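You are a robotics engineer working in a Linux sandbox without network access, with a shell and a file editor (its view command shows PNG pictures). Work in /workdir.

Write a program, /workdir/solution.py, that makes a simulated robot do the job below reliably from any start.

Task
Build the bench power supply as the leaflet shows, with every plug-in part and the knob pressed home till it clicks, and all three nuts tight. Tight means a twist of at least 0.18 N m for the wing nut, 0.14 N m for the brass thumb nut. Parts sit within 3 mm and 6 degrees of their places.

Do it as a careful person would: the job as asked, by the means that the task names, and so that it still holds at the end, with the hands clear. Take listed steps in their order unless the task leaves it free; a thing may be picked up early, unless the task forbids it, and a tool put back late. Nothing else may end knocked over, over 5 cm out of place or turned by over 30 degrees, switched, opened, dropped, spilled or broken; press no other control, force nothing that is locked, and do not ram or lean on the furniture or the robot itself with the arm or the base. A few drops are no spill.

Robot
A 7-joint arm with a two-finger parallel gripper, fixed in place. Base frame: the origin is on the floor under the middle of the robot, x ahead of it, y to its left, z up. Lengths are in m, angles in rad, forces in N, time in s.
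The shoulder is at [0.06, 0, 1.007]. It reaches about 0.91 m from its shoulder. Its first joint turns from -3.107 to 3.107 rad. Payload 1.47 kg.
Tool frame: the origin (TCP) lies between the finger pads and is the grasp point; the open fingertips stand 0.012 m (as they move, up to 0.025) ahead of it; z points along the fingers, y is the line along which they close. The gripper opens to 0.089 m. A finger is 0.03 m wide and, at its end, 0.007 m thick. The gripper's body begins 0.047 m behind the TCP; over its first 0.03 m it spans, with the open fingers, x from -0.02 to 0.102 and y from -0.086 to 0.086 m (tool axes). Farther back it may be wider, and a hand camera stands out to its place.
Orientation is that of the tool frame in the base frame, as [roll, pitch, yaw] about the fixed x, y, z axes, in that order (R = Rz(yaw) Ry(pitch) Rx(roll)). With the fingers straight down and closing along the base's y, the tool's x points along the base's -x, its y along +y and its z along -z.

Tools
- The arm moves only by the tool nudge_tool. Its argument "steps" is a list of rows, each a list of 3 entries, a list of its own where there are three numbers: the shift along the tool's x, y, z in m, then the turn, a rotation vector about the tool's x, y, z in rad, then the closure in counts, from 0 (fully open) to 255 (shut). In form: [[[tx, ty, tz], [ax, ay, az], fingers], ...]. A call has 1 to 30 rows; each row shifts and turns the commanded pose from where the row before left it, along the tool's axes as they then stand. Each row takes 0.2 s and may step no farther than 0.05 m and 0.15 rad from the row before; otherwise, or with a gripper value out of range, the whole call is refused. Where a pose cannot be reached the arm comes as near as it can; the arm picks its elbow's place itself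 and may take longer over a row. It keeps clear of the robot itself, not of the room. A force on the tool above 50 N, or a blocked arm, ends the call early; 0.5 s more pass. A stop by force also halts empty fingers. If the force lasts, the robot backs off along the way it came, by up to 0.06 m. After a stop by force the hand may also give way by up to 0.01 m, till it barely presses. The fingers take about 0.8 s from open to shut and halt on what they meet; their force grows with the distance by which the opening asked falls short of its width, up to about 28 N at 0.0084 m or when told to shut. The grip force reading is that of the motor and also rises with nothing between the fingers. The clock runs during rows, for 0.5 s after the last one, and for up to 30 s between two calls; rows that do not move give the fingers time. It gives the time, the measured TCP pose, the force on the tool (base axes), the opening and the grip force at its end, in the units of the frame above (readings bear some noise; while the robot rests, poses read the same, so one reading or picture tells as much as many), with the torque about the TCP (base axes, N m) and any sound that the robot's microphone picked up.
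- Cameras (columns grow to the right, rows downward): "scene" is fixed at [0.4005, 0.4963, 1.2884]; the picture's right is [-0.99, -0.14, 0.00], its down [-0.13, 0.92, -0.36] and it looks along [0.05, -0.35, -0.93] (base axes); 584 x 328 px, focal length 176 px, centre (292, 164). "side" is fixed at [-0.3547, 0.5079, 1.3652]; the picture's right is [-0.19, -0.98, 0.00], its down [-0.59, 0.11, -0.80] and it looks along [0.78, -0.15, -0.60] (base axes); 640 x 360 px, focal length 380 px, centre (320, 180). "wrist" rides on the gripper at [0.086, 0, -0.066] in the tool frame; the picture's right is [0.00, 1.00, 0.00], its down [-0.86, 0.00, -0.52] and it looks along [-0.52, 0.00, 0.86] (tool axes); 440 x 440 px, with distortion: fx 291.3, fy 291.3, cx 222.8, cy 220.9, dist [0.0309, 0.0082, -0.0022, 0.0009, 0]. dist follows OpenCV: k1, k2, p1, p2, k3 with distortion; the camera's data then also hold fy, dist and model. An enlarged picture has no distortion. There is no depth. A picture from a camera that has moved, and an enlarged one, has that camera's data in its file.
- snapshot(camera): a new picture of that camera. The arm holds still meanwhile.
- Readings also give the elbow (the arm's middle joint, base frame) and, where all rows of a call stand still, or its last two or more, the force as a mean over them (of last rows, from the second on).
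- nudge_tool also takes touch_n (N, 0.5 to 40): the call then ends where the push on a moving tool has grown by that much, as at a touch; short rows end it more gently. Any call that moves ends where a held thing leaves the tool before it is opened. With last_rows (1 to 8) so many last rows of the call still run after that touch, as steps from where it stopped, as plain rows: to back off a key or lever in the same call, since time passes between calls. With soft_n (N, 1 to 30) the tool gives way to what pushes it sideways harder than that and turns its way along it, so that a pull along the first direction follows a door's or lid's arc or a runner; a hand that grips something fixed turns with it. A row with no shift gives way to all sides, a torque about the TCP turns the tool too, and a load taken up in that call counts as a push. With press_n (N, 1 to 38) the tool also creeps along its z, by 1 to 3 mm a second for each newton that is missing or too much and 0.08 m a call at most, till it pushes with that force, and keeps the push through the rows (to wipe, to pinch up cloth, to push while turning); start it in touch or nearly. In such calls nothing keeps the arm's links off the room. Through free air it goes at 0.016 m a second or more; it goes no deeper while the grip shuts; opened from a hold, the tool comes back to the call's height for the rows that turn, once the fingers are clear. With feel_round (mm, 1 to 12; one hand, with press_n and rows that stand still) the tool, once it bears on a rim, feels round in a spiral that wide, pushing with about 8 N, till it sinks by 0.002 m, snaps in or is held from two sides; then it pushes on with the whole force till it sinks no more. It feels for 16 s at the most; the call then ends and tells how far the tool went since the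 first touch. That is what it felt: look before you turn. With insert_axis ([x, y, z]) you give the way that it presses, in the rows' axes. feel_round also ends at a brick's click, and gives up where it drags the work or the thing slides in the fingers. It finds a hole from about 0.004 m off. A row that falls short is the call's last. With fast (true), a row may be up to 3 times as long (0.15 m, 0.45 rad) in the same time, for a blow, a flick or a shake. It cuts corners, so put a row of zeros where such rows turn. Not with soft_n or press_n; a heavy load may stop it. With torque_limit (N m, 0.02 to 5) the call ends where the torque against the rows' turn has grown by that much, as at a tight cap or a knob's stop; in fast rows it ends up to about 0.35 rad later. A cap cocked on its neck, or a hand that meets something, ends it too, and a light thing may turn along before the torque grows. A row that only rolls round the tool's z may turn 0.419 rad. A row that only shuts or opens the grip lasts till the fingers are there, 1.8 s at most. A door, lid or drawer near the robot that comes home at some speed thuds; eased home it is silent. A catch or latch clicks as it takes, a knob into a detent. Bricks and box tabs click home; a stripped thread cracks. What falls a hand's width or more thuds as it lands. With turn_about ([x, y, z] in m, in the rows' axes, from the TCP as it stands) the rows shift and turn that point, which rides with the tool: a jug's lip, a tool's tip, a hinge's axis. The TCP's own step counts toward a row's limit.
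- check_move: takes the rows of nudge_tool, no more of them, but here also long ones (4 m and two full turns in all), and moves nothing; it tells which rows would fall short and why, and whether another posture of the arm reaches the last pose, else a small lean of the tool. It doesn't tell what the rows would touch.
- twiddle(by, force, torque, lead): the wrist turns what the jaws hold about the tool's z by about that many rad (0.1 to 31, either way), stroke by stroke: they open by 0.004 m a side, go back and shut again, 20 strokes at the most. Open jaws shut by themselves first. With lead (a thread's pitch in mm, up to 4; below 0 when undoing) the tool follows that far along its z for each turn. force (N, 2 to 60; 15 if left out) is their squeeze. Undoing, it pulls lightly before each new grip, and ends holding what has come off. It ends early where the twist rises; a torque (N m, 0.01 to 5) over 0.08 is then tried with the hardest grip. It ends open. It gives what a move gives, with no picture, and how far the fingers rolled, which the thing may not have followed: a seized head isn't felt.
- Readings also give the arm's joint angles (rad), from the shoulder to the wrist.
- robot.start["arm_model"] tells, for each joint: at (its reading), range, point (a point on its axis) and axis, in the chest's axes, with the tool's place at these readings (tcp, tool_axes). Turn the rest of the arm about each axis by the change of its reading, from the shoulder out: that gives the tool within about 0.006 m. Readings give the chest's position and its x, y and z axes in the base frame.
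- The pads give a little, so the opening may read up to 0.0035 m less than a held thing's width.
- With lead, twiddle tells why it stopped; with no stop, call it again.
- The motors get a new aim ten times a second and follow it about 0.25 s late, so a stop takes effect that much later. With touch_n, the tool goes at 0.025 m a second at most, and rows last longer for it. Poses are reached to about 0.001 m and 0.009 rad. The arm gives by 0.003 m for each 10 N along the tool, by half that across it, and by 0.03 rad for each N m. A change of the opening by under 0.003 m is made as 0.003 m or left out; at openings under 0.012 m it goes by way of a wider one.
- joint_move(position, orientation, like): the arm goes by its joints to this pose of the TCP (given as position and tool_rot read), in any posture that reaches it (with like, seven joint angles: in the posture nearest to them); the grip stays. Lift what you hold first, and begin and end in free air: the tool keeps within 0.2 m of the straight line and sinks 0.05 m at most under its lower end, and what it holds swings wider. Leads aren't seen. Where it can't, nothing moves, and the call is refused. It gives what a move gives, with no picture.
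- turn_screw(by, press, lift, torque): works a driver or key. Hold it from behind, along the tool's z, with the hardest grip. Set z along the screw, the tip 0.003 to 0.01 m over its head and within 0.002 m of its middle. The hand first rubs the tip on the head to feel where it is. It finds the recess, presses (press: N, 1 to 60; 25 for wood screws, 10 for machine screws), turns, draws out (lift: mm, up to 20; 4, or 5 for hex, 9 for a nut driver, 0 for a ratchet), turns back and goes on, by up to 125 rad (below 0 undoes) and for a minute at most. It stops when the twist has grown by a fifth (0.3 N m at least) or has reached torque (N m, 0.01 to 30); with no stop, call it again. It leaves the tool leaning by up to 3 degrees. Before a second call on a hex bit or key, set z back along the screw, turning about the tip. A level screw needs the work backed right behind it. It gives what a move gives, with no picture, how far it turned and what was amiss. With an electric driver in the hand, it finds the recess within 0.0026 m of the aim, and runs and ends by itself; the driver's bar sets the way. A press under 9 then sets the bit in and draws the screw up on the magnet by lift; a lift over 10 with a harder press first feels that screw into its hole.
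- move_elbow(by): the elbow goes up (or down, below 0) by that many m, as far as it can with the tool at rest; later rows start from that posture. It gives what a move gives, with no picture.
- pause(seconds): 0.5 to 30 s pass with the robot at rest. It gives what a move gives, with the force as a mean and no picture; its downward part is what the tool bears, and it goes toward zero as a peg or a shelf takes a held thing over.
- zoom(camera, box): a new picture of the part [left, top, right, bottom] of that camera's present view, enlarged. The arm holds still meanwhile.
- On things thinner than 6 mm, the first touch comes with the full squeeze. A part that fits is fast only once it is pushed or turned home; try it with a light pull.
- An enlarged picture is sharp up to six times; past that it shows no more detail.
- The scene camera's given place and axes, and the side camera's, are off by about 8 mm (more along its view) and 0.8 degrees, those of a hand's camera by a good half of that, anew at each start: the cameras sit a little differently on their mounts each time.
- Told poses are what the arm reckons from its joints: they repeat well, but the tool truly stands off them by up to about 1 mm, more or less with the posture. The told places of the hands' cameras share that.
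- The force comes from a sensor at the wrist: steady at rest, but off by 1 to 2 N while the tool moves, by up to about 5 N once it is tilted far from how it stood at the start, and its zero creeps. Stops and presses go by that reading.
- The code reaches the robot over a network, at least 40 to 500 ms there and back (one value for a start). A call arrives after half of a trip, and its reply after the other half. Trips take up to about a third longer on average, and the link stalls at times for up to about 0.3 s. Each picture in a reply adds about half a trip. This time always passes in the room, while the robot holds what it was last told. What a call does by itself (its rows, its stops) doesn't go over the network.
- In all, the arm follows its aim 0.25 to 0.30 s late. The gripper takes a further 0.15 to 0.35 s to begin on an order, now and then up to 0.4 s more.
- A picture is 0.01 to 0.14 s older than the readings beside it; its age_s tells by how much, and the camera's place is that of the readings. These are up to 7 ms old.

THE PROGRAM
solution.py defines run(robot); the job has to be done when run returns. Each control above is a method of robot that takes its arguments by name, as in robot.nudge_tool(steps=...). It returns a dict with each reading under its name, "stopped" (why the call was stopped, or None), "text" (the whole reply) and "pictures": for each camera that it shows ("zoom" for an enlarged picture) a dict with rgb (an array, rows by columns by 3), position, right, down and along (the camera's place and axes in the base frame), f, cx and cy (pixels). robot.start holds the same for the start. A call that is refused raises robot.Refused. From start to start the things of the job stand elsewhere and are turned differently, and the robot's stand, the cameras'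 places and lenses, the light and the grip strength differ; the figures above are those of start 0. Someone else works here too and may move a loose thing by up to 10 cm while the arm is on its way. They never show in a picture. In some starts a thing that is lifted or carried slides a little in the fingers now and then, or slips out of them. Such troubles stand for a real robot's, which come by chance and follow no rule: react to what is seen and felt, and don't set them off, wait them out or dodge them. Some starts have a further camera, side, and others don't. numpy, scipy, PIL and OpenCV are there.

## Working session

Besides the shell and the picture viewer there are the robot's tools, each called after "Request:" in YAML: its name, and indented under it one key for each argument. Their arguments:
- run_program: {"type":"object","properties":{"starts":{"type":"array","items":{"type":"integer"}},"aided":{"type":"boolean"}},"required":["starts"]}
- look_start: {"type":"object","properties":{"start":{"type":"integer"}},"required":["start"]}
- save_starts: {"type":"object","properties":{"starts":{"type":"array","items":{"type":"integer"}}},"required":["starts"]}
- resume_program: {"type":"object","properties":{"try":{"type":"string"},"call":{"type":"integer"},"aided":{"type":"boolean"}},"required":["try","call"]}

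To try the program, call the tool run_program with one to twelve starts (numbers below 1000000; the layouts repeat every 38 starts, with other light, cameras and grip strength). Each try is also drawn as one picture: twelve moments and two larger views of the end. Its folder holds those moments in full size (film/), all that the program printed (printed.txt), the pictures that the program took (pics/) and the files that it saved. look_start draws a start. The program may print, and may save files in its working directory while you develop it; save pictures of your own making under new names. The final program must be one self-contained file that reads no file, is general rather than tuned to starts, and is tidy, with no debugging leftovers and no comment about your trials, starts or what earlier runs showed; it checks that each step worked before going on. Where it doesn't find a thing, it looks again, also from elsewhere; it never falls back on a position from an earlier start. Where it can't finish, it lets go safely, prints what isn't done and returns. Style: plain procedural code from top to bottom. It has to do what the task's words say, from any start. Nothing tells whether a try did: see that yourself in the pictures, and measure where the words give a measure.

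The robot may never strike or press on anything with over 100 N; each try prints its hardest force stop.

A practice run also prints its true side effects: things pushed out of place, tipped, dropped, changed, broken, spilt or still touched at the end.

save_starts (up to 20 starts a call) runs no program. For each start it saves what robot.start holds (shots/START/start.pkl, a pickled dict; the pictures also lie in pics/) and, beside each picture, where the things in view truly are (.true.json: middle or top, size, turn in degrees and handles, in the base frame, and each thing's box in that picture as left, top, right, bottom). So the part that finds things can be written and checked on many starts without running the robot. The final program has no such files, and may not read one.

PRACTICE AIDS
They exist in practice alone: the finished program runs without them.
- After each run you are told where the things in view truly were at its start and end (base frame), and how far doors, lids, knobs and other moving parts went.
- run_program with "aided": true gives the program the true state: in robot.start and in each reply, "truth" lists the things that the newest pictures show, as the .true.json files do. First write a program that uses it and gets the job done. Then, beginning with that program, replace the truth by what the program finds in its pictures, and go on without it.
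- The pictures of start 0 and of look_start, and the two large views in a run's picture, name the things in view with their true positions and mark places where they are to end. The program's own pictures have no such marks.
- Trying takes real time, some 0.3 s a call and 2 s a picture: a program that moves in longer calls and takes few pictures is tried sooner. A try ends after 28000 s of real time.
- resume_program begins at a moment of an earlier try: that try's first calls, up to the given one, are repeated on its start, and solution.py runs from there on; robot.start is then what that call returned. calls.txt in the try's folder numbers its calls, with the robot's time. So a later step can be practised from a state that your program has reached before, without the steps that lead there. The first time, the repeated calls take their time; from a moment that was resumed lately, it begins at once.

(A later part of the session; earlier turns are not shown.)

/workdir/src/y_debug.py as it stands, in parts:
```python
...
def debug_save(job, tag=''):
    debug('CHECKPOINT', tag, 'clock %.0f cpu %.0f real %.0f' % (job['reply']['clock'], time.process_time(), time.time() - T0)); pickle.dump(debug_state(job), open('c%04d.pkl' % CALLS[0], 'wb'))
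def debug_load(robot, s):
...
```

Request:
run_program:
  starts: [0,2,4]

```text
start 0: the program ran to its end; ended at 1682 s after 1091 calls; force stops 0; side effects: none; picture: runs/024_start0/film.png
truly, at the start (base frame, m): red rubber pad middle [0.233, 0.614, 0.762], turned -45.0 degrees; copper ring transformer middle [0.047, 0.446, 0.765], turned -44.0 degrees; steel clamp disc middle [0.105, 0.487, 0.764], turned -45.0 degrees; white spacer middle [0.485, 0.113, 0.768], turned -17.0 degrees; white spacer middle [0.661, 0.016, 0.768], turned -67.0 degrees; black meter panel middle [0.325, 0.226, 0.77], turned -45.0 degrees; wing nut middle [0.357, 0.559, 0.758], turned 138.0 degrees; orange plug-in relay middle [0.736, 0.084, 0.761], turned -34.0 degrees; white plug-in relay middle [0.616, 0.113, 0.761], turned 14.0 degrees; purple plug-in relay middle [0.686, 0.218, 0.761], turned -50.0 degrees; red blade fuse middle [0.113, 0.408, 0.756], turned -137.0 degrees; yellow blade fuse middle [0.256, 0.343, 0.756], turned -62.0 degrees; finned rectifier middle [0.177, 0.476, 0.765], turned -177.0 degrees; green regulator card middle [0.66, 0.074, 0.782], turned -45.0 degrees; green terminal block middle [0.579, -0.047, 0.757], turned -95.0 degrees; blue can capacitor middle [0.539, 0.146, 0.763], turned 84.0 degrees
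truly, at the end (base frame, m): red rubber pad middle [0.233, 0.614, 0.762], turned -45.0 degrees; copper ring transformer middle [0.047, 0.446, 0.765], turned -44.0 degrees; steel clamp disc middle [0.105, 0.487, 0.764], turned -45.0 degrees; white spacer middle [0.447, 0.243, 0.78], turned -12.0 degrees; white spacer middle [0.341, 0.35, 0.78], turned -71.0 degrees; black meter panel middle [0.394, 0.296, 0.807], turned -45.0 degrees; wing nut middle [0.355, 0.56, 0.757], turned 138.0 degrees; orange plug-in relay middle [0.73, 0.114, 0.761], turned -35.0 degrees; white plug-in relay middle [0.616, 0.113, 0.761], turned 14.0 degrees; purple plug-in relay middle [0.686, 0.218, 0.761], turned -49.0 degrees; red blade fuse middle [0.113, 0.407, 0.756], turned -137.0 degrees; yellow blade fuse middle [0.256, 0.343, 0.756], turned -62.0 degrees; finned rectifier middle [0.177, 0.476, 0.765], turned 160.0 degrees; green regulator card middle [0.66, 0.073, 0.782], turned -45.0 degrees; green terminal block middle [0.579, -0.047, 0.757], turned -81.0 degrees; blue can capacitor middle [0.537, 0.148, 0.764], turned 119.0 degrees
spacer: the spacer is not seen on its seat
spacer: the spacer is nowhere to be seen
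spacer: the spacer is not where it was seen
spacer: the spacer is not where it was seen
spacer: the spacer is not where it was seen
spacer: the spacer is not where it was seen
spacer: the spacer is not where it was seen
spacer: the spacer is not where it was seen
Skipped: the spacer could not be fitted
spacer: the spacer is not seen on its seat
spacer: there is no room to take hold of it
spacer: there is no room to take hold of it
spacer: there is no room to take hold of it
spacer: there is no room to take hold of it
spacer: there is no room to take hold of it
spacer: there is no room to take hold of it
spacer: there is no room to take hold of it
Skipped: the spacer could not be fitted
thumb nut: the thumb nut is not where it was seen
thumb nut: the thumb nut is not where it was seen
thumb nut: the thumb nut does not sit in the fingers as it should
Not done: rubber pad, transformer, clamp disc, wing nut, capacitor, capacitor, rectifier, terminal block, regulator card, orange relay, white relay, purple relay, yellow fuse, red fuse, spacer, spacer

start 2: the program crashed; ended at 531 s after 359 calls; force stops 0; side effects: none; picture: runs/024_start2/film.png
truly, at the start (base frame, m): red rubber pad middle [0.197, 0.721, 0.762], turned -45.0 degrees; copper ring transformer middle [0.134, 0.657, 0.765], turned -45.0 degrees; steel clamp disc middle [0.07, 0.593, 0.764], turned -45.0 degrees; white spacer middle [0.472, 0.093, 0.768], turned 8.0 degrees; white spacer middle [0.622, 0.076, 0.757], turned -119.0 degrees; black meter panel middle [0.289, 0.332, 0.77], turned -45.0 degrees; wing nut middle [0.237, 0.563, 0.757], turned 141.0 degrees; orange plug-in relay middle [0.573, 0.148, 0.761], turned -138.0 degrees; white plug-in relay middle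 [0.632, 0.267, 0.761], turned 34.0 degrees; purple plug-in relay middle [0.609, 0.368, 0.761], turned 53.0 degrees; red blade fuse middle [0.283, 0.598, 0.756], turned -98.0 degrees; yellow blade fuse middle [0.199, 0.591, 0.756], turned -121.0 degrees; finned rectifier middle [0.301, 0.65, 0.765], turned 80.0 degrees; green regulator card middle [0.625, 0.18, 0.782], turned -45.0 degrees; green terminal block middle [0.663, 0.149, 0.757], turned -35.0 degrees; blue can capacitor middle [0.414, 0.161, 0.763], turned 21.0 degrees
truly, at the end (base frame, m): red rubber pad middle [0.197, 0.72, 0.762], turned -45.0 degrees; copper ring transformer middle [0.134, 0.657, 0.765], turned -45.0 degrees; steel clamp disc middle [0.07, 0.593, 0.764], turned -45.0 degrees; white spacer middle [0.307, 0.455, 0.78], turned 26.0 degrees; white spacer middle [0.413, 0.348, 0.78], turned -104.0 degrees; black meter panel middle [0.289, 0.332, 0.77], turned -45.0 degrees; wing nut middle [0.237, 0.563, 0.757], turned 141.0 degrees; orange plug-in relay middle [0.573, 0.148, 0.761], turned -138.0 degrees; white plug-in relay middle [0.632, 0.267, 0.761], turned 34.0 degrees; purple plug-in relay middle [0.609, 0.368, 0.761], turned 53.0 degrees; red blade fuse middle [0.283, 0.598, 0.756], turned -98.0 degrees; yellow blade fuse middle [0.199, 0.591, 0.756], turned -121.0 degrees; finned rectifier middle [0.301, 0.65, 0.765], turned 80.0 degrees; green regulator card middle [0.625, 0.18, 0.782], turned -45.0 degrees; green terminal block middle [0.663, 0.149, 0.757], turned -35.0 degrees; blue can capacitor middle [0.417, 0.162, 0.764], turned 20.0 degrees
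 File "solution.py", line 2195, in run
    fit(job, part)
    ~~~^^^^^^^^^^^
  File "solution.py", line 2087, in fit
    next_step(job, part)
    ~~~~~~~~~^^^^^^^^^^^
  File "solution.py", line 2066, in next_step
    move = approach(job, part)
  File "solution.py", line 1609, in approach
    look_closely(job, move)
    ~~~~~~~~~~~~^^^^^^^^^^^
  File "solution.py", line 1595, in look_closely
    found = find_part(job, part, views, middle[:2] - 35, middle[:2] + 35)
  File "solution.py", line 897, in find_part
    rated = sorted((rate(pose, True) for pose in chosen), key=lambda r: -r['total'])
  File "solution.py", line 897, in <genexpr>
    rated = sorted((rate(pose, True) for pose in chosen), key=lambda r: -r['total'])
                    ~~~~^^^^^^^^^^^^
  File "solution.py", line 893, in rate
    return refine(shape, pose, seeing(views, middle), job['floor'], near(known, middle, 45), flat)
  File "solution.py", line 851, in refine
    pose = climb(start[None], shape['middle'], score, 2.0, (0, 0, 4) if flat else 5, 7)[0][0]
           ~~~~~^^^^^^^^^^^^^^^^^^^^^^^^^^^^^^^^^^^^^^^^^^^^^^^^^^^^^^^^^^^^^^^^^^^^^^^
  File "solution.py", line 760, in climb
    scores = score(tries.reshape(-1, 4, 4)).reshape(len(poses), -1)
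             ~~~~~^^^^^^^^^^^^^^^^^^^^^^^^^
  File "solution.py", line 849, in score
    return resting_scores(shape, poses, views, floor)
  File "solution.py", line 794, in resting_scores
    return colour_scores(shape, poses, views)[0] - np.maximum(gap - 1, 0) * shape['radius'] * 2
           ~~~~~~~~~~~~~^^^^^^^^^^^^^^^^^^^^^
  File "solution.py", line 739, in colour_scores
    return np.sum(score / count, 1), np.sum(area / count, 1)
           ~~~~~~^^^^^^^^^^^^^^^^^^
    return _wrapreduction(
        a, np.add, 'sum', axis, dtype, out,
        keepdims=keepdims, initial=initial, where=where
    )
    return reduction(axis=axis, out=out, **passkwargs)
    return umr_sum(a, axis, dtype, out, keepdims, initial, where)
numpy.exceptions.AxisError: axis 1 is out of bounds for array of dimension 0

start 4: the program ran to its end; ended at 1428 s after 895 calls; force stops 0; side effects: none; picture: runs/024_start4/film.png
truly, at the start (base frame, m): red rubber pad middle [0.549, 0.27, 0.762], turned -90.0 degrees; copper ring transformer middle [0.454, 0.227, 0.765], turned -115.0 degrees; steel clamp disc middle [0.369, 0.27, 0.764], turned -90.0 degrees; white spacer middle [0.296, -0.348, 0.768], turned -166.0 degrees; white spacer middle [0.452, -0.338, 0.768], turned -172.0 degrees; black meter panel middle [0.339, -0.07, 0.77], turned -90.0 degrees; wing nut middle [0.359, 0.195, 0.759], turned -90.0 degrees; orange plug-in relay middle [0.521, -0.467, 0.761], turned -81.0 degrees; white plug-in relay middle [0.516, -0.335, 0.761], turned -4.0 degrees; purple plug-in relay middle [0.588, -0.282, 0.761], turned -93.0 degrees; red blade fuse middle [0.588, 0.118, 0.756], turned -170.0 degrees; yellow blade fuse middle [0.593, 0.189, 0.756], turned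 -158.0 degrees; finned rectifier middle [0.363, 0.111, 0.765], turned -18.0 degrees; green regulator card middle [0.469, -0.415, 0.782], turned -90.0 degrees; green terminal block middle [0.392, -0.503, 0.746], turned 69.0 degrees; blue can capacitor middle [0.526, -0.246, 0.763], turned 22.0 degrees
truly, at the end (base frame, m): red rubber pad middle [0.549, 0.27, 0.762], turned -90.0 degrees; copper ring transformer middle [0.454, 0.227, 0.765], turned -115.0 degrees; steel clamp disc middle [0.369, 0.27, 0.764], turned -90.0 degrees; white spacer middle [0.439, -0.144, 0.78], turned 178.0 degrees; white spacer middle [0.439, 0.005, 0.78], turned -144.0 degrees; black meter panel middle [0.438, -0.07, 0.807], turned -90.0 degrees; wing nut middle [0.359, 0.195, 0.759], turned -90.0 degrees; orange plug-in relay middle [0.521, -0.467, 0.761], turned -80.0 degrees; white plug-in relay middle [0.517, -0.335, 0.761], turned -4.0 degrees; purple plug-in relay middle [0.589, -0.282, 0.761], turned -93.0 degrees; red blade fuse middle [0.588, 0.118, 0.756], turned -170.0 degrees; yellow blade fuse middle [0.593, 0.188, 0.756], turned -158.0 degrees; finned rectifier middle [0.363, 0.111, 0.765], turned -16.0 degrees; green regulator card middle [0.469, -0.415, 0.782], turned -90.0 degrees; green terminal block middle [0.392, -0.503, 0.746], turned 69.0 degrees; blue can capacitor middle [0.525, -0.243, 0.764], turned 111.0 degrees
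spacer: the spacer is not seen on its seat
spacer: no way to the pose: it found no way there; nothing moved
spacer: no way to the pose: it found no way there; nothing moved
spacer: no way to the pose: it found no way there; nothing moved
spacer: no way to the pose: it found no way there; nothing moved
spacer: no way to the pose: it found no way there; nothing moved
spacer: no way to the pose: it found no way there; nothing moved
spacer: no way to the pose: it found no way there; nothing moved
Skipped: the spacer could not be fitted
spacer: the spacer is not seen on its seat
spacer: no way to the pose: it found no way there; nothing moved
spacer: no way to the pose: it found no way there; nothing moved
spacer: no way to the pose: it found no way there; nothing moved
spacer: no way to the pose: it found no way there; nothing moved
spacer: no way to the pose: it found no way there; nothing moved
spacer: no way to the pose: it found no way there; nothing moved
spacer: no way to the pose: it found no way there; nothing moved
Skipped: the spacer could not be fitted
thumb nut: the fingers closed to 18 mm on the thumb nut
thumb nut: the fingers closed to 18 mm on the thumb nut
thumb nut: the fingers closed to 18 mm on the thumb nut
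thumb nut: the fingers closed to 0 mm on the thumb nut
thumb nut: the fingers closed to 0 mm on the thumb nut
thumb nut: the hand is held back
thumb nut: the fingers closed to 18 mm on the thumb nut
thumb nut: the fingers closed to 18 mm on the thumb nut
Skipped: the thumb nut could not be fitted
thumb nut: the thumb nut slipped out of the fingers
thumb nut: no way to the pose: it found no way there; nothing moved
thumb nut: no way to the pose: it found no way there; nothing moved
thumb nut: no way to the pose: it found no way there; nothing moved
thumb nut: no way to the pose: it found no way there; nothing moved
thumb nut: no way to the pose: it found no way there; nothing moved
thumb nut: no way to the pose: it found no way there; nothing moved
thumb nut: no way to the pose: it found no way there; nothing moved
Skipped: the thumb nut could not be fitted
Not done: rubber pad, transformer, clamp disc, wing nut, capacitor, capacitor, rectifier, terminal block, regulator card, orange relay, white relay, purple relay, yellow fuse, red fuse, spacer, spacer, thumb nut, thumb nut
```

```bash
cd /workdir/runs; ls -d 024*
```

```text
024_start0
024_start2
024_start4
```

```bash
cd /workdir/runs; cat > ../tmp/lg.sh <<'E'
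#!/bin/bash
# lg.sh RUN FROM TO [exclude-regex] [width]
awk -v a=$2 -v b=$3 '$1>=a && $1<=b' /workdir/runs/$1/log.txt | grep -v -E "${4:-creep|review}" | sed -E 's/\[ +/[/g; s/ +\]/]/g; s/ +/ /g; s/tcp in part/@/; s/\. /. /g' | cut -c1-${5:-150}
E
chmod +x ../tmp/lg.sh; grep -h CHECKPOINT 024_start0/log.txt | tr '\n' ';' | sed 's/CHECKPOINT//g; s/  */ /g'; echo; ../tmp/lg.sh 024_start0 47 150
```

```text
 46 survey clock 52 cpu 91 real 165; 78 setback clock 132 cpu 100 real 224; 180 setback clock 235 cpu 149 real 377; 254 setback clock 362 cpu 272 real 602; 330 setback clock 478 cpu 370 real 794; 406 setback clock 594 cpu 483 real 987; 452 setback clock 674 cpu 586 real 1137; 528 setback clock 781 cpu 704 real 1334; 604 setback clock 893 cpu 798 real 1502; 638 setback clock 943 cpu 804 real 1545; 650 setback clock 953 cpu 828 real 1578; 650 setback clock 953 cpu 832 real 1581; 650 setback clock 953 cpu 835 real 1585; 650 setback clock 953 cpu 838 real 1588; 650 setback clock 953 cpu 841 real 1591; 650 setback clock 953 cpu 844 real 1593; 650 setback clock 953 cpu 847 real 1597; 684 meter panel clock 1034 cpu 862 real 1678; 690 setback clock 1042 cpu 864 real 1686; 736 setback clock 1116 cpu 949 real 1821; 791 setback clock 1202 cpu 1042 real 1972; 938 thumb nut clock 1450 cpu 1134 real 2414;1062 thumb nut clock 1633 cpu 1142 real 2834;1089 knob clock 1679 cpu 1150 real 2896;1091 end clock 1682 cpu 1150 real 2898;
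 50 close spacer c0.40 e0.85 [386.42 90.61 17.53] up [-0. 0. 1.] [0.51 0.49 -0.02] [-0. 0. 1.65]
 50 move spacer mount 0.01 0 0 w 14 drop 0.0 [21. 21.] @ [0. 0. 29.92] to [-74.93 100.17 11.2]
 55 grip 14 13.100000000000001 27.9 [-0.2, -0.2, 0.3] short -0.5 False
 56 ref spacer c0.00 e0.84 [387.03 90.64 17.26] up [-0. 0. 1.] [0.06 0.56 0.06] [0.02 -0. 0.]
 61 held spacer c0.00 e0.96 [-74.94 99.37 87.42] up [-0. 0. 1.] [-0.02 -0.22 -0.02] [-0. -0. 0.]
 62 local [0.33 -0.16 -0.1] [-0. -0. -0.] 533 629
 66 in 0 1.09 drop 0.0 [-0.56 -0.02]
 70 seat spacer c-0.68 e0.87 [-75.25 100.15 29.67] up [0. 0. 1.] [-0.33 -0.02 0.47] [0.01 -0.18 3.32]
 70 rise 0.97
 74 seat spacer c-0.55 e0.85 [-75.27 99.95 28.75] up [0. 0. 1.] [-0.34 -0.22 0.74] [0.1 -0.16 -1.26]
 74 rise 0.04
 78 seat spacer c-0.62 e0.77 [-75.27 99.91 28.76] up [0. 0. 1.] [-0.35 -0.26 0.76] [0.11 -0.16 4.82]
 78 rise 0.06
 78 SETBACK spacer the spacer is not seen on its seat
 78 CHECKPOINT setback clock 132 cpu 100 real 224
 90 seat spacer c-0.45 e0.76 [-75.66 100.01 29.61] up [0.01 0. 1.] [-0.74 -0.16 1.2] [0.06 -0.42 5.07]
 90 rise 0.9
 90 search spacer NONE
 90 search spacer c0.37 e0.53 LEAN [18.22 287. 11.27] up [-0.6 0.79 -0.13]
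 120 seat spacer c-0.44 e0.71 [-75.64 100.22 29.23] up [0.01 -0. 1.] [-0.71 0.05 0.02] [-0.05 -0.33 1.67]
 120 rise 0.52
 120 search spacer NONE
 120 search spacer c0.34 e0.37 LEAN [2.74 283.73 26.8] up [0.93 0.21 0.29]
 150 seat spacer c-0.42 e0.70 [-75.48 100.05 29.46] up [0.01 -0. 1.] [-0.55 -0.12 -0.14] [-0.05 -0.36 7.97]
 150 rise 0.76
 150 search spacer NONE
 150 search spacer c0.30 e0.32 [-437.75 -84.75 -4.05] up [-0. 1. 0.]
```

```bash
cd /workdir/runs; ../tmp/lg.sh 024_start0 604 850 'creep|review|rise|CHECK'
```

```text
 604 close spacer c-0.71 e0.48 [16.18 279.12 7.61] up [-0.05 1. 0.] [-2.92 -4.94 -7.63] [-0. 0. 0.46]
 604 SETBACK spacer the spacer is not where it was seen
 604 move spacer mount 0.01 0 0 w 14 drop 0.0 [21. 21.] @ [0. 0. 29.92] to [75.07 99.85 11.17]
 610 close spacer c0.77 e0.88 [193.39 34.3 17.57] up [-0. -0. 1.] [1.07 -0.01 0.02] [0. 0. 0.13]
 610 move spacer mount 0.01 0 0 w 14 drop 0.0 [21. 21.] @ [0. 0. 29.92] to [75.07 99.85 11.17]
 615 grip 14 13.4 28.0 [-0.4, 0.0, 0.1] short 0.23 False
 616 ref spacer c0.00 e0.86 [193.71 34.31 16.96] up [-0. -0. 1.] [0.09 0.28 0.1] [0. -0. -0.]
 621 held spacer c0.00 e0.98 [74.92 99.73 87.45] up [-0. 0. 1.] [0.03 -0.09 0.04] [-0. -0. 0.]
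 622 local [0.05 -0.12 0.03] [-0. 0. -0.03] 580 799
 626 in 0 0.54 drop 0.0 [0.26 0.36]
 630 seat spacer c-0.70 e0.89 [75.29 99.86 30.01] up [-0. -0. 1.] [0.21 0. 0.04] [-0.01 0.13 -2.59]
 634 seat spacer c-0.67 e0.86 [75.23 99.59 29.27] up [-0. 0. 1.] [0.16 -0.26 -0.3] [0.12 0.1 -1.56]
 638 seat spacer c-0.64 e0.80 [75.2 99.46 29.2] up [-0. 0. 1.] [0.12 -0.4 -0.37] [0.27 0.07 15.27]
 638 SETBACK spacer the spacer is not seen on its seat
 650 seat spacer c-0.44 e0.80 [75.05 99.57 29.71] up [-0. -0. 1.] [-0.02 -0.28 0.93] [-0.03 0.16 -6.41]
 650 search spacer NONE
 650 search spacer c0.36 e0.61 LEAN [21.45 287.41 12.22] up [-0.4 0.92 -0.01]
 650 SETBACK spacer there is no room to take hold of it
 650 SETBACK spacer there is no room to take hold of it
 650 SETBACK spacer there is no room to take hold of it
 650 SETBACK spacer there is no room to take hold of it
 650 SETBACK spacer there is no room to take hold of it
 650 SETBACK spacer there is no room to take hold of it
 650 SETBACK spacer there is no room to take hold of it
 650 move meter panel mount 0.01 0 0 w 40 drop 0.0 [47. 47.] @ [0. -0. 22.98] to [0.08 100.01 46.19]
 654 close meter panel c0.41 e0.77 [-43.85 0.53 18.42] up [-0. 0. 1.] [-43.75 0.31 5.77] [-0.01 -0.01 179.86]
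 654 move meter panel mount 0.03 0 0 w 40 drop 0.0 [47. 47.] @ [0. -0. 26.43] to [0.08 100.01 46.19]
 659 close meter panel c0.54 e0.85 LEAN [0.12 0.39 18.37] up [-0.01 0.01 1.] [43.97 -0.15 -0.28] [-0.51 0.7 -179.99]
 659 move meter panel mount 0.00 0 0 w 40 drop 0.0 [47. 47.] @ [0. -0. 22.98] to [0.08 100.01 46.19]
 664 close meter panel c0.55 e0.86 [0.13 0.15 18.46] up [-0. -0. 1.] [0.01 -0.23 5.97] [-0.45 -0.33 -0.04]
 664 move meter panel mount 0.00 0 0 w 40 drop 0.0 [47. 47.] @ [0. -0. 22.98] to [0.08 100.01 46.19]
 669 grip 40 40.0 27.9 [-0.2, 0.0, 0.4] short 0.35 False
 670 SLID meter panel c0.00 e0.88 [0.85 0.37 17.91] up [0. -0. 1.] [-0.36 0.3 -5.64] [0. -0.09 -0.01]
 675 held meter panel c0.00 e0.93 [0.25 99.9 78.55] up [0. 0. 1.] [0.12 0.04 0.14] [-0.05 0.01 0.01]
 676 local [-0.06 0.25 0.17] [0.01 -0.01 -0.05] 915 1139
 680 in 0 -0.15 drop 0.0 [0.14 0.64]
 684 seat meter panel c0.15 e0.88 [-0.17 99.97 54.57] up [-0. 0. 1.] [-0.25 -0.04 0.43] [0.07 0.09 -0.02]
 684 move thumb nut mount 0.12 0 0 w 20 drop 0.0 [27. 27.] @ [2.33 -8.69 26.75] to [-74.92 100.17 58.2]
 690 close thumb nut c-0.42 e0.39 [364.23 247.42 6.55] up [-0. -0. 1.] [0.59 1.15 -0.] [0. -0. -9.64]
 690 SETBACK thumb nut the thumb nut is not where it was seen
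 702 search thumb nut c0.36 e0.53 LEAN [363.75 245.89 7.44] up [-0.08 -0.16 0.98]
 702 search thumb nut c0.39 e0.47 [364.23 247.65 6.56] up [0. -0. 1.]
 732 search thumb nut c0.37 e0.58 [363.69 246.37 6.51] up [0. -0. 1.]
 732 search thumb nut c0.40 e0.59 [363.68 246.37 6.52] up [0. -0. 1.]
 732 move thumb nut mount 0.07 0 0 w 20 drop 0.0 [27. 27.] @ [-1.55 -5.8 26.75] to [-74.92 100.17 58.2]
 736 close thumb nut c-0.50 e0.46 [364.21 247.42 6.55] up [0. -0. 1.] [0.51 1.07 -0.] [-0. -0. -2.22]
 736 SETBACK thumb nut the thumb nut is not where it was seen
 748 search thumb nut c0.39 e0.50 [363.75 247.76 6.58] up [0. -0. 1.]
 748 search thumb nut c0.39 e0.50 [363.75 247.8 6.57] up [0. -0. 1.]
 778 search thumb nut c0.52 e0.58 [363.44 246.42 6.52] up [0. -0. 1.]
 778 search thumb nut c0.51 e0.58 [363.46 246.42 6.52] up [0. -0. 1.]
 778 move thumb nut shift 0.25 13h 14h w 20 drop 0.0 [27. 27.] @ [0.57 -2.13 29.25] to [150. 14. 0.05]
 784 close thumb nut c0.41 e0.76 [364.08 247.61 6.54] up [0. 0. 1.] [0.62 1.18 -0.01] [0. 0. 5.09]
 784 move thumb nut mount 0.21 0 0 w 20 drop 0.0 [27. 27.] @ [0. -6. 26.75] to [-74.92 100.17 58.2]
 789 grip 20 18.9 28.0 [-0.3, -0.3, 0.2] short -0.42 False
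 790 ref thumb nut c0.00 e0.05 [364.12 246.39 6.98] up [-0. 0. 1.] [-0.86 0.01 -0.81] [0. 0. 0.]
 791 SETBACK thumb nut the thumb nut does not sit in the fingers as it should
 804 search thumb nut c0.48 e0.52 [363.93 246.66 6.56] up [0. -0. 1.]
 804 search thumb nut c0.48 e0.50 [363.99 246.58 6.56] up [0. -0. 1.]
 834 search thumb nut c0.49 e0.55 [363.58 246.52 6.55] up [0. -0. 1.]
 834 search thumb nut c0.49 e0.56 [363.58 246.52 6.55] up [0. -0. 1.]
 834 move thumb nut mount 0.07 0 0 w 20 drop 0.0 [27. 27.] @ [0. -3. 26.75] to [-74.92 100.17 58.2]
 838 close thumb nut c0.53 e0.73 [363.65 246.79 6.53] up [0. -0. 1.] [0.07 0.26 -0.02] [0. 0. -0.89]
 838 move thumb nut shift 0.25 13l 14l w 20 drop 0.0 [27. 27.] @ [0. -2.21 29.25] to [222. 14. 0.05]
 843 grip 20 18.9 28.3 [-0.5, 0.2, 0.3] short 0.08 False
 844 ref thumb nut c0.00 e0.60 [363.34 246.62 6.27] up [0. -0. 1.] [0.02 0.27 0.02] [0. 0. -0.]
 850 held thumb nut c0.00 e0.91 [221.9 13.97 24.08] up [-0. -0. 1.] [0.09 0.02 0.08] [-0.01 -0. 0.]
```

```bash
cd /workdir && wc -l src/*.py && ls
```

```text
   155 src/a_geom.py
   301 src/b_models.py
   149 src/c_edges.py
   297 src/d_find.py
   200 src/e_arm.py
   251 src/f_look.py
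   209 src/g_plan.py
   213 src/h_hand.py
   222 src/i_mount.py
   112 src/j_job.py
    71 src/y_debug.py
    21 src/z_arm.py
    22 src/z_dev.py
    24 src/z_exp.py
    18 src/z_main.py
    10 src/z_survey.py
  2275 total
build.sh
pics
runs
shots
solution.py
src
start0
tmp
```

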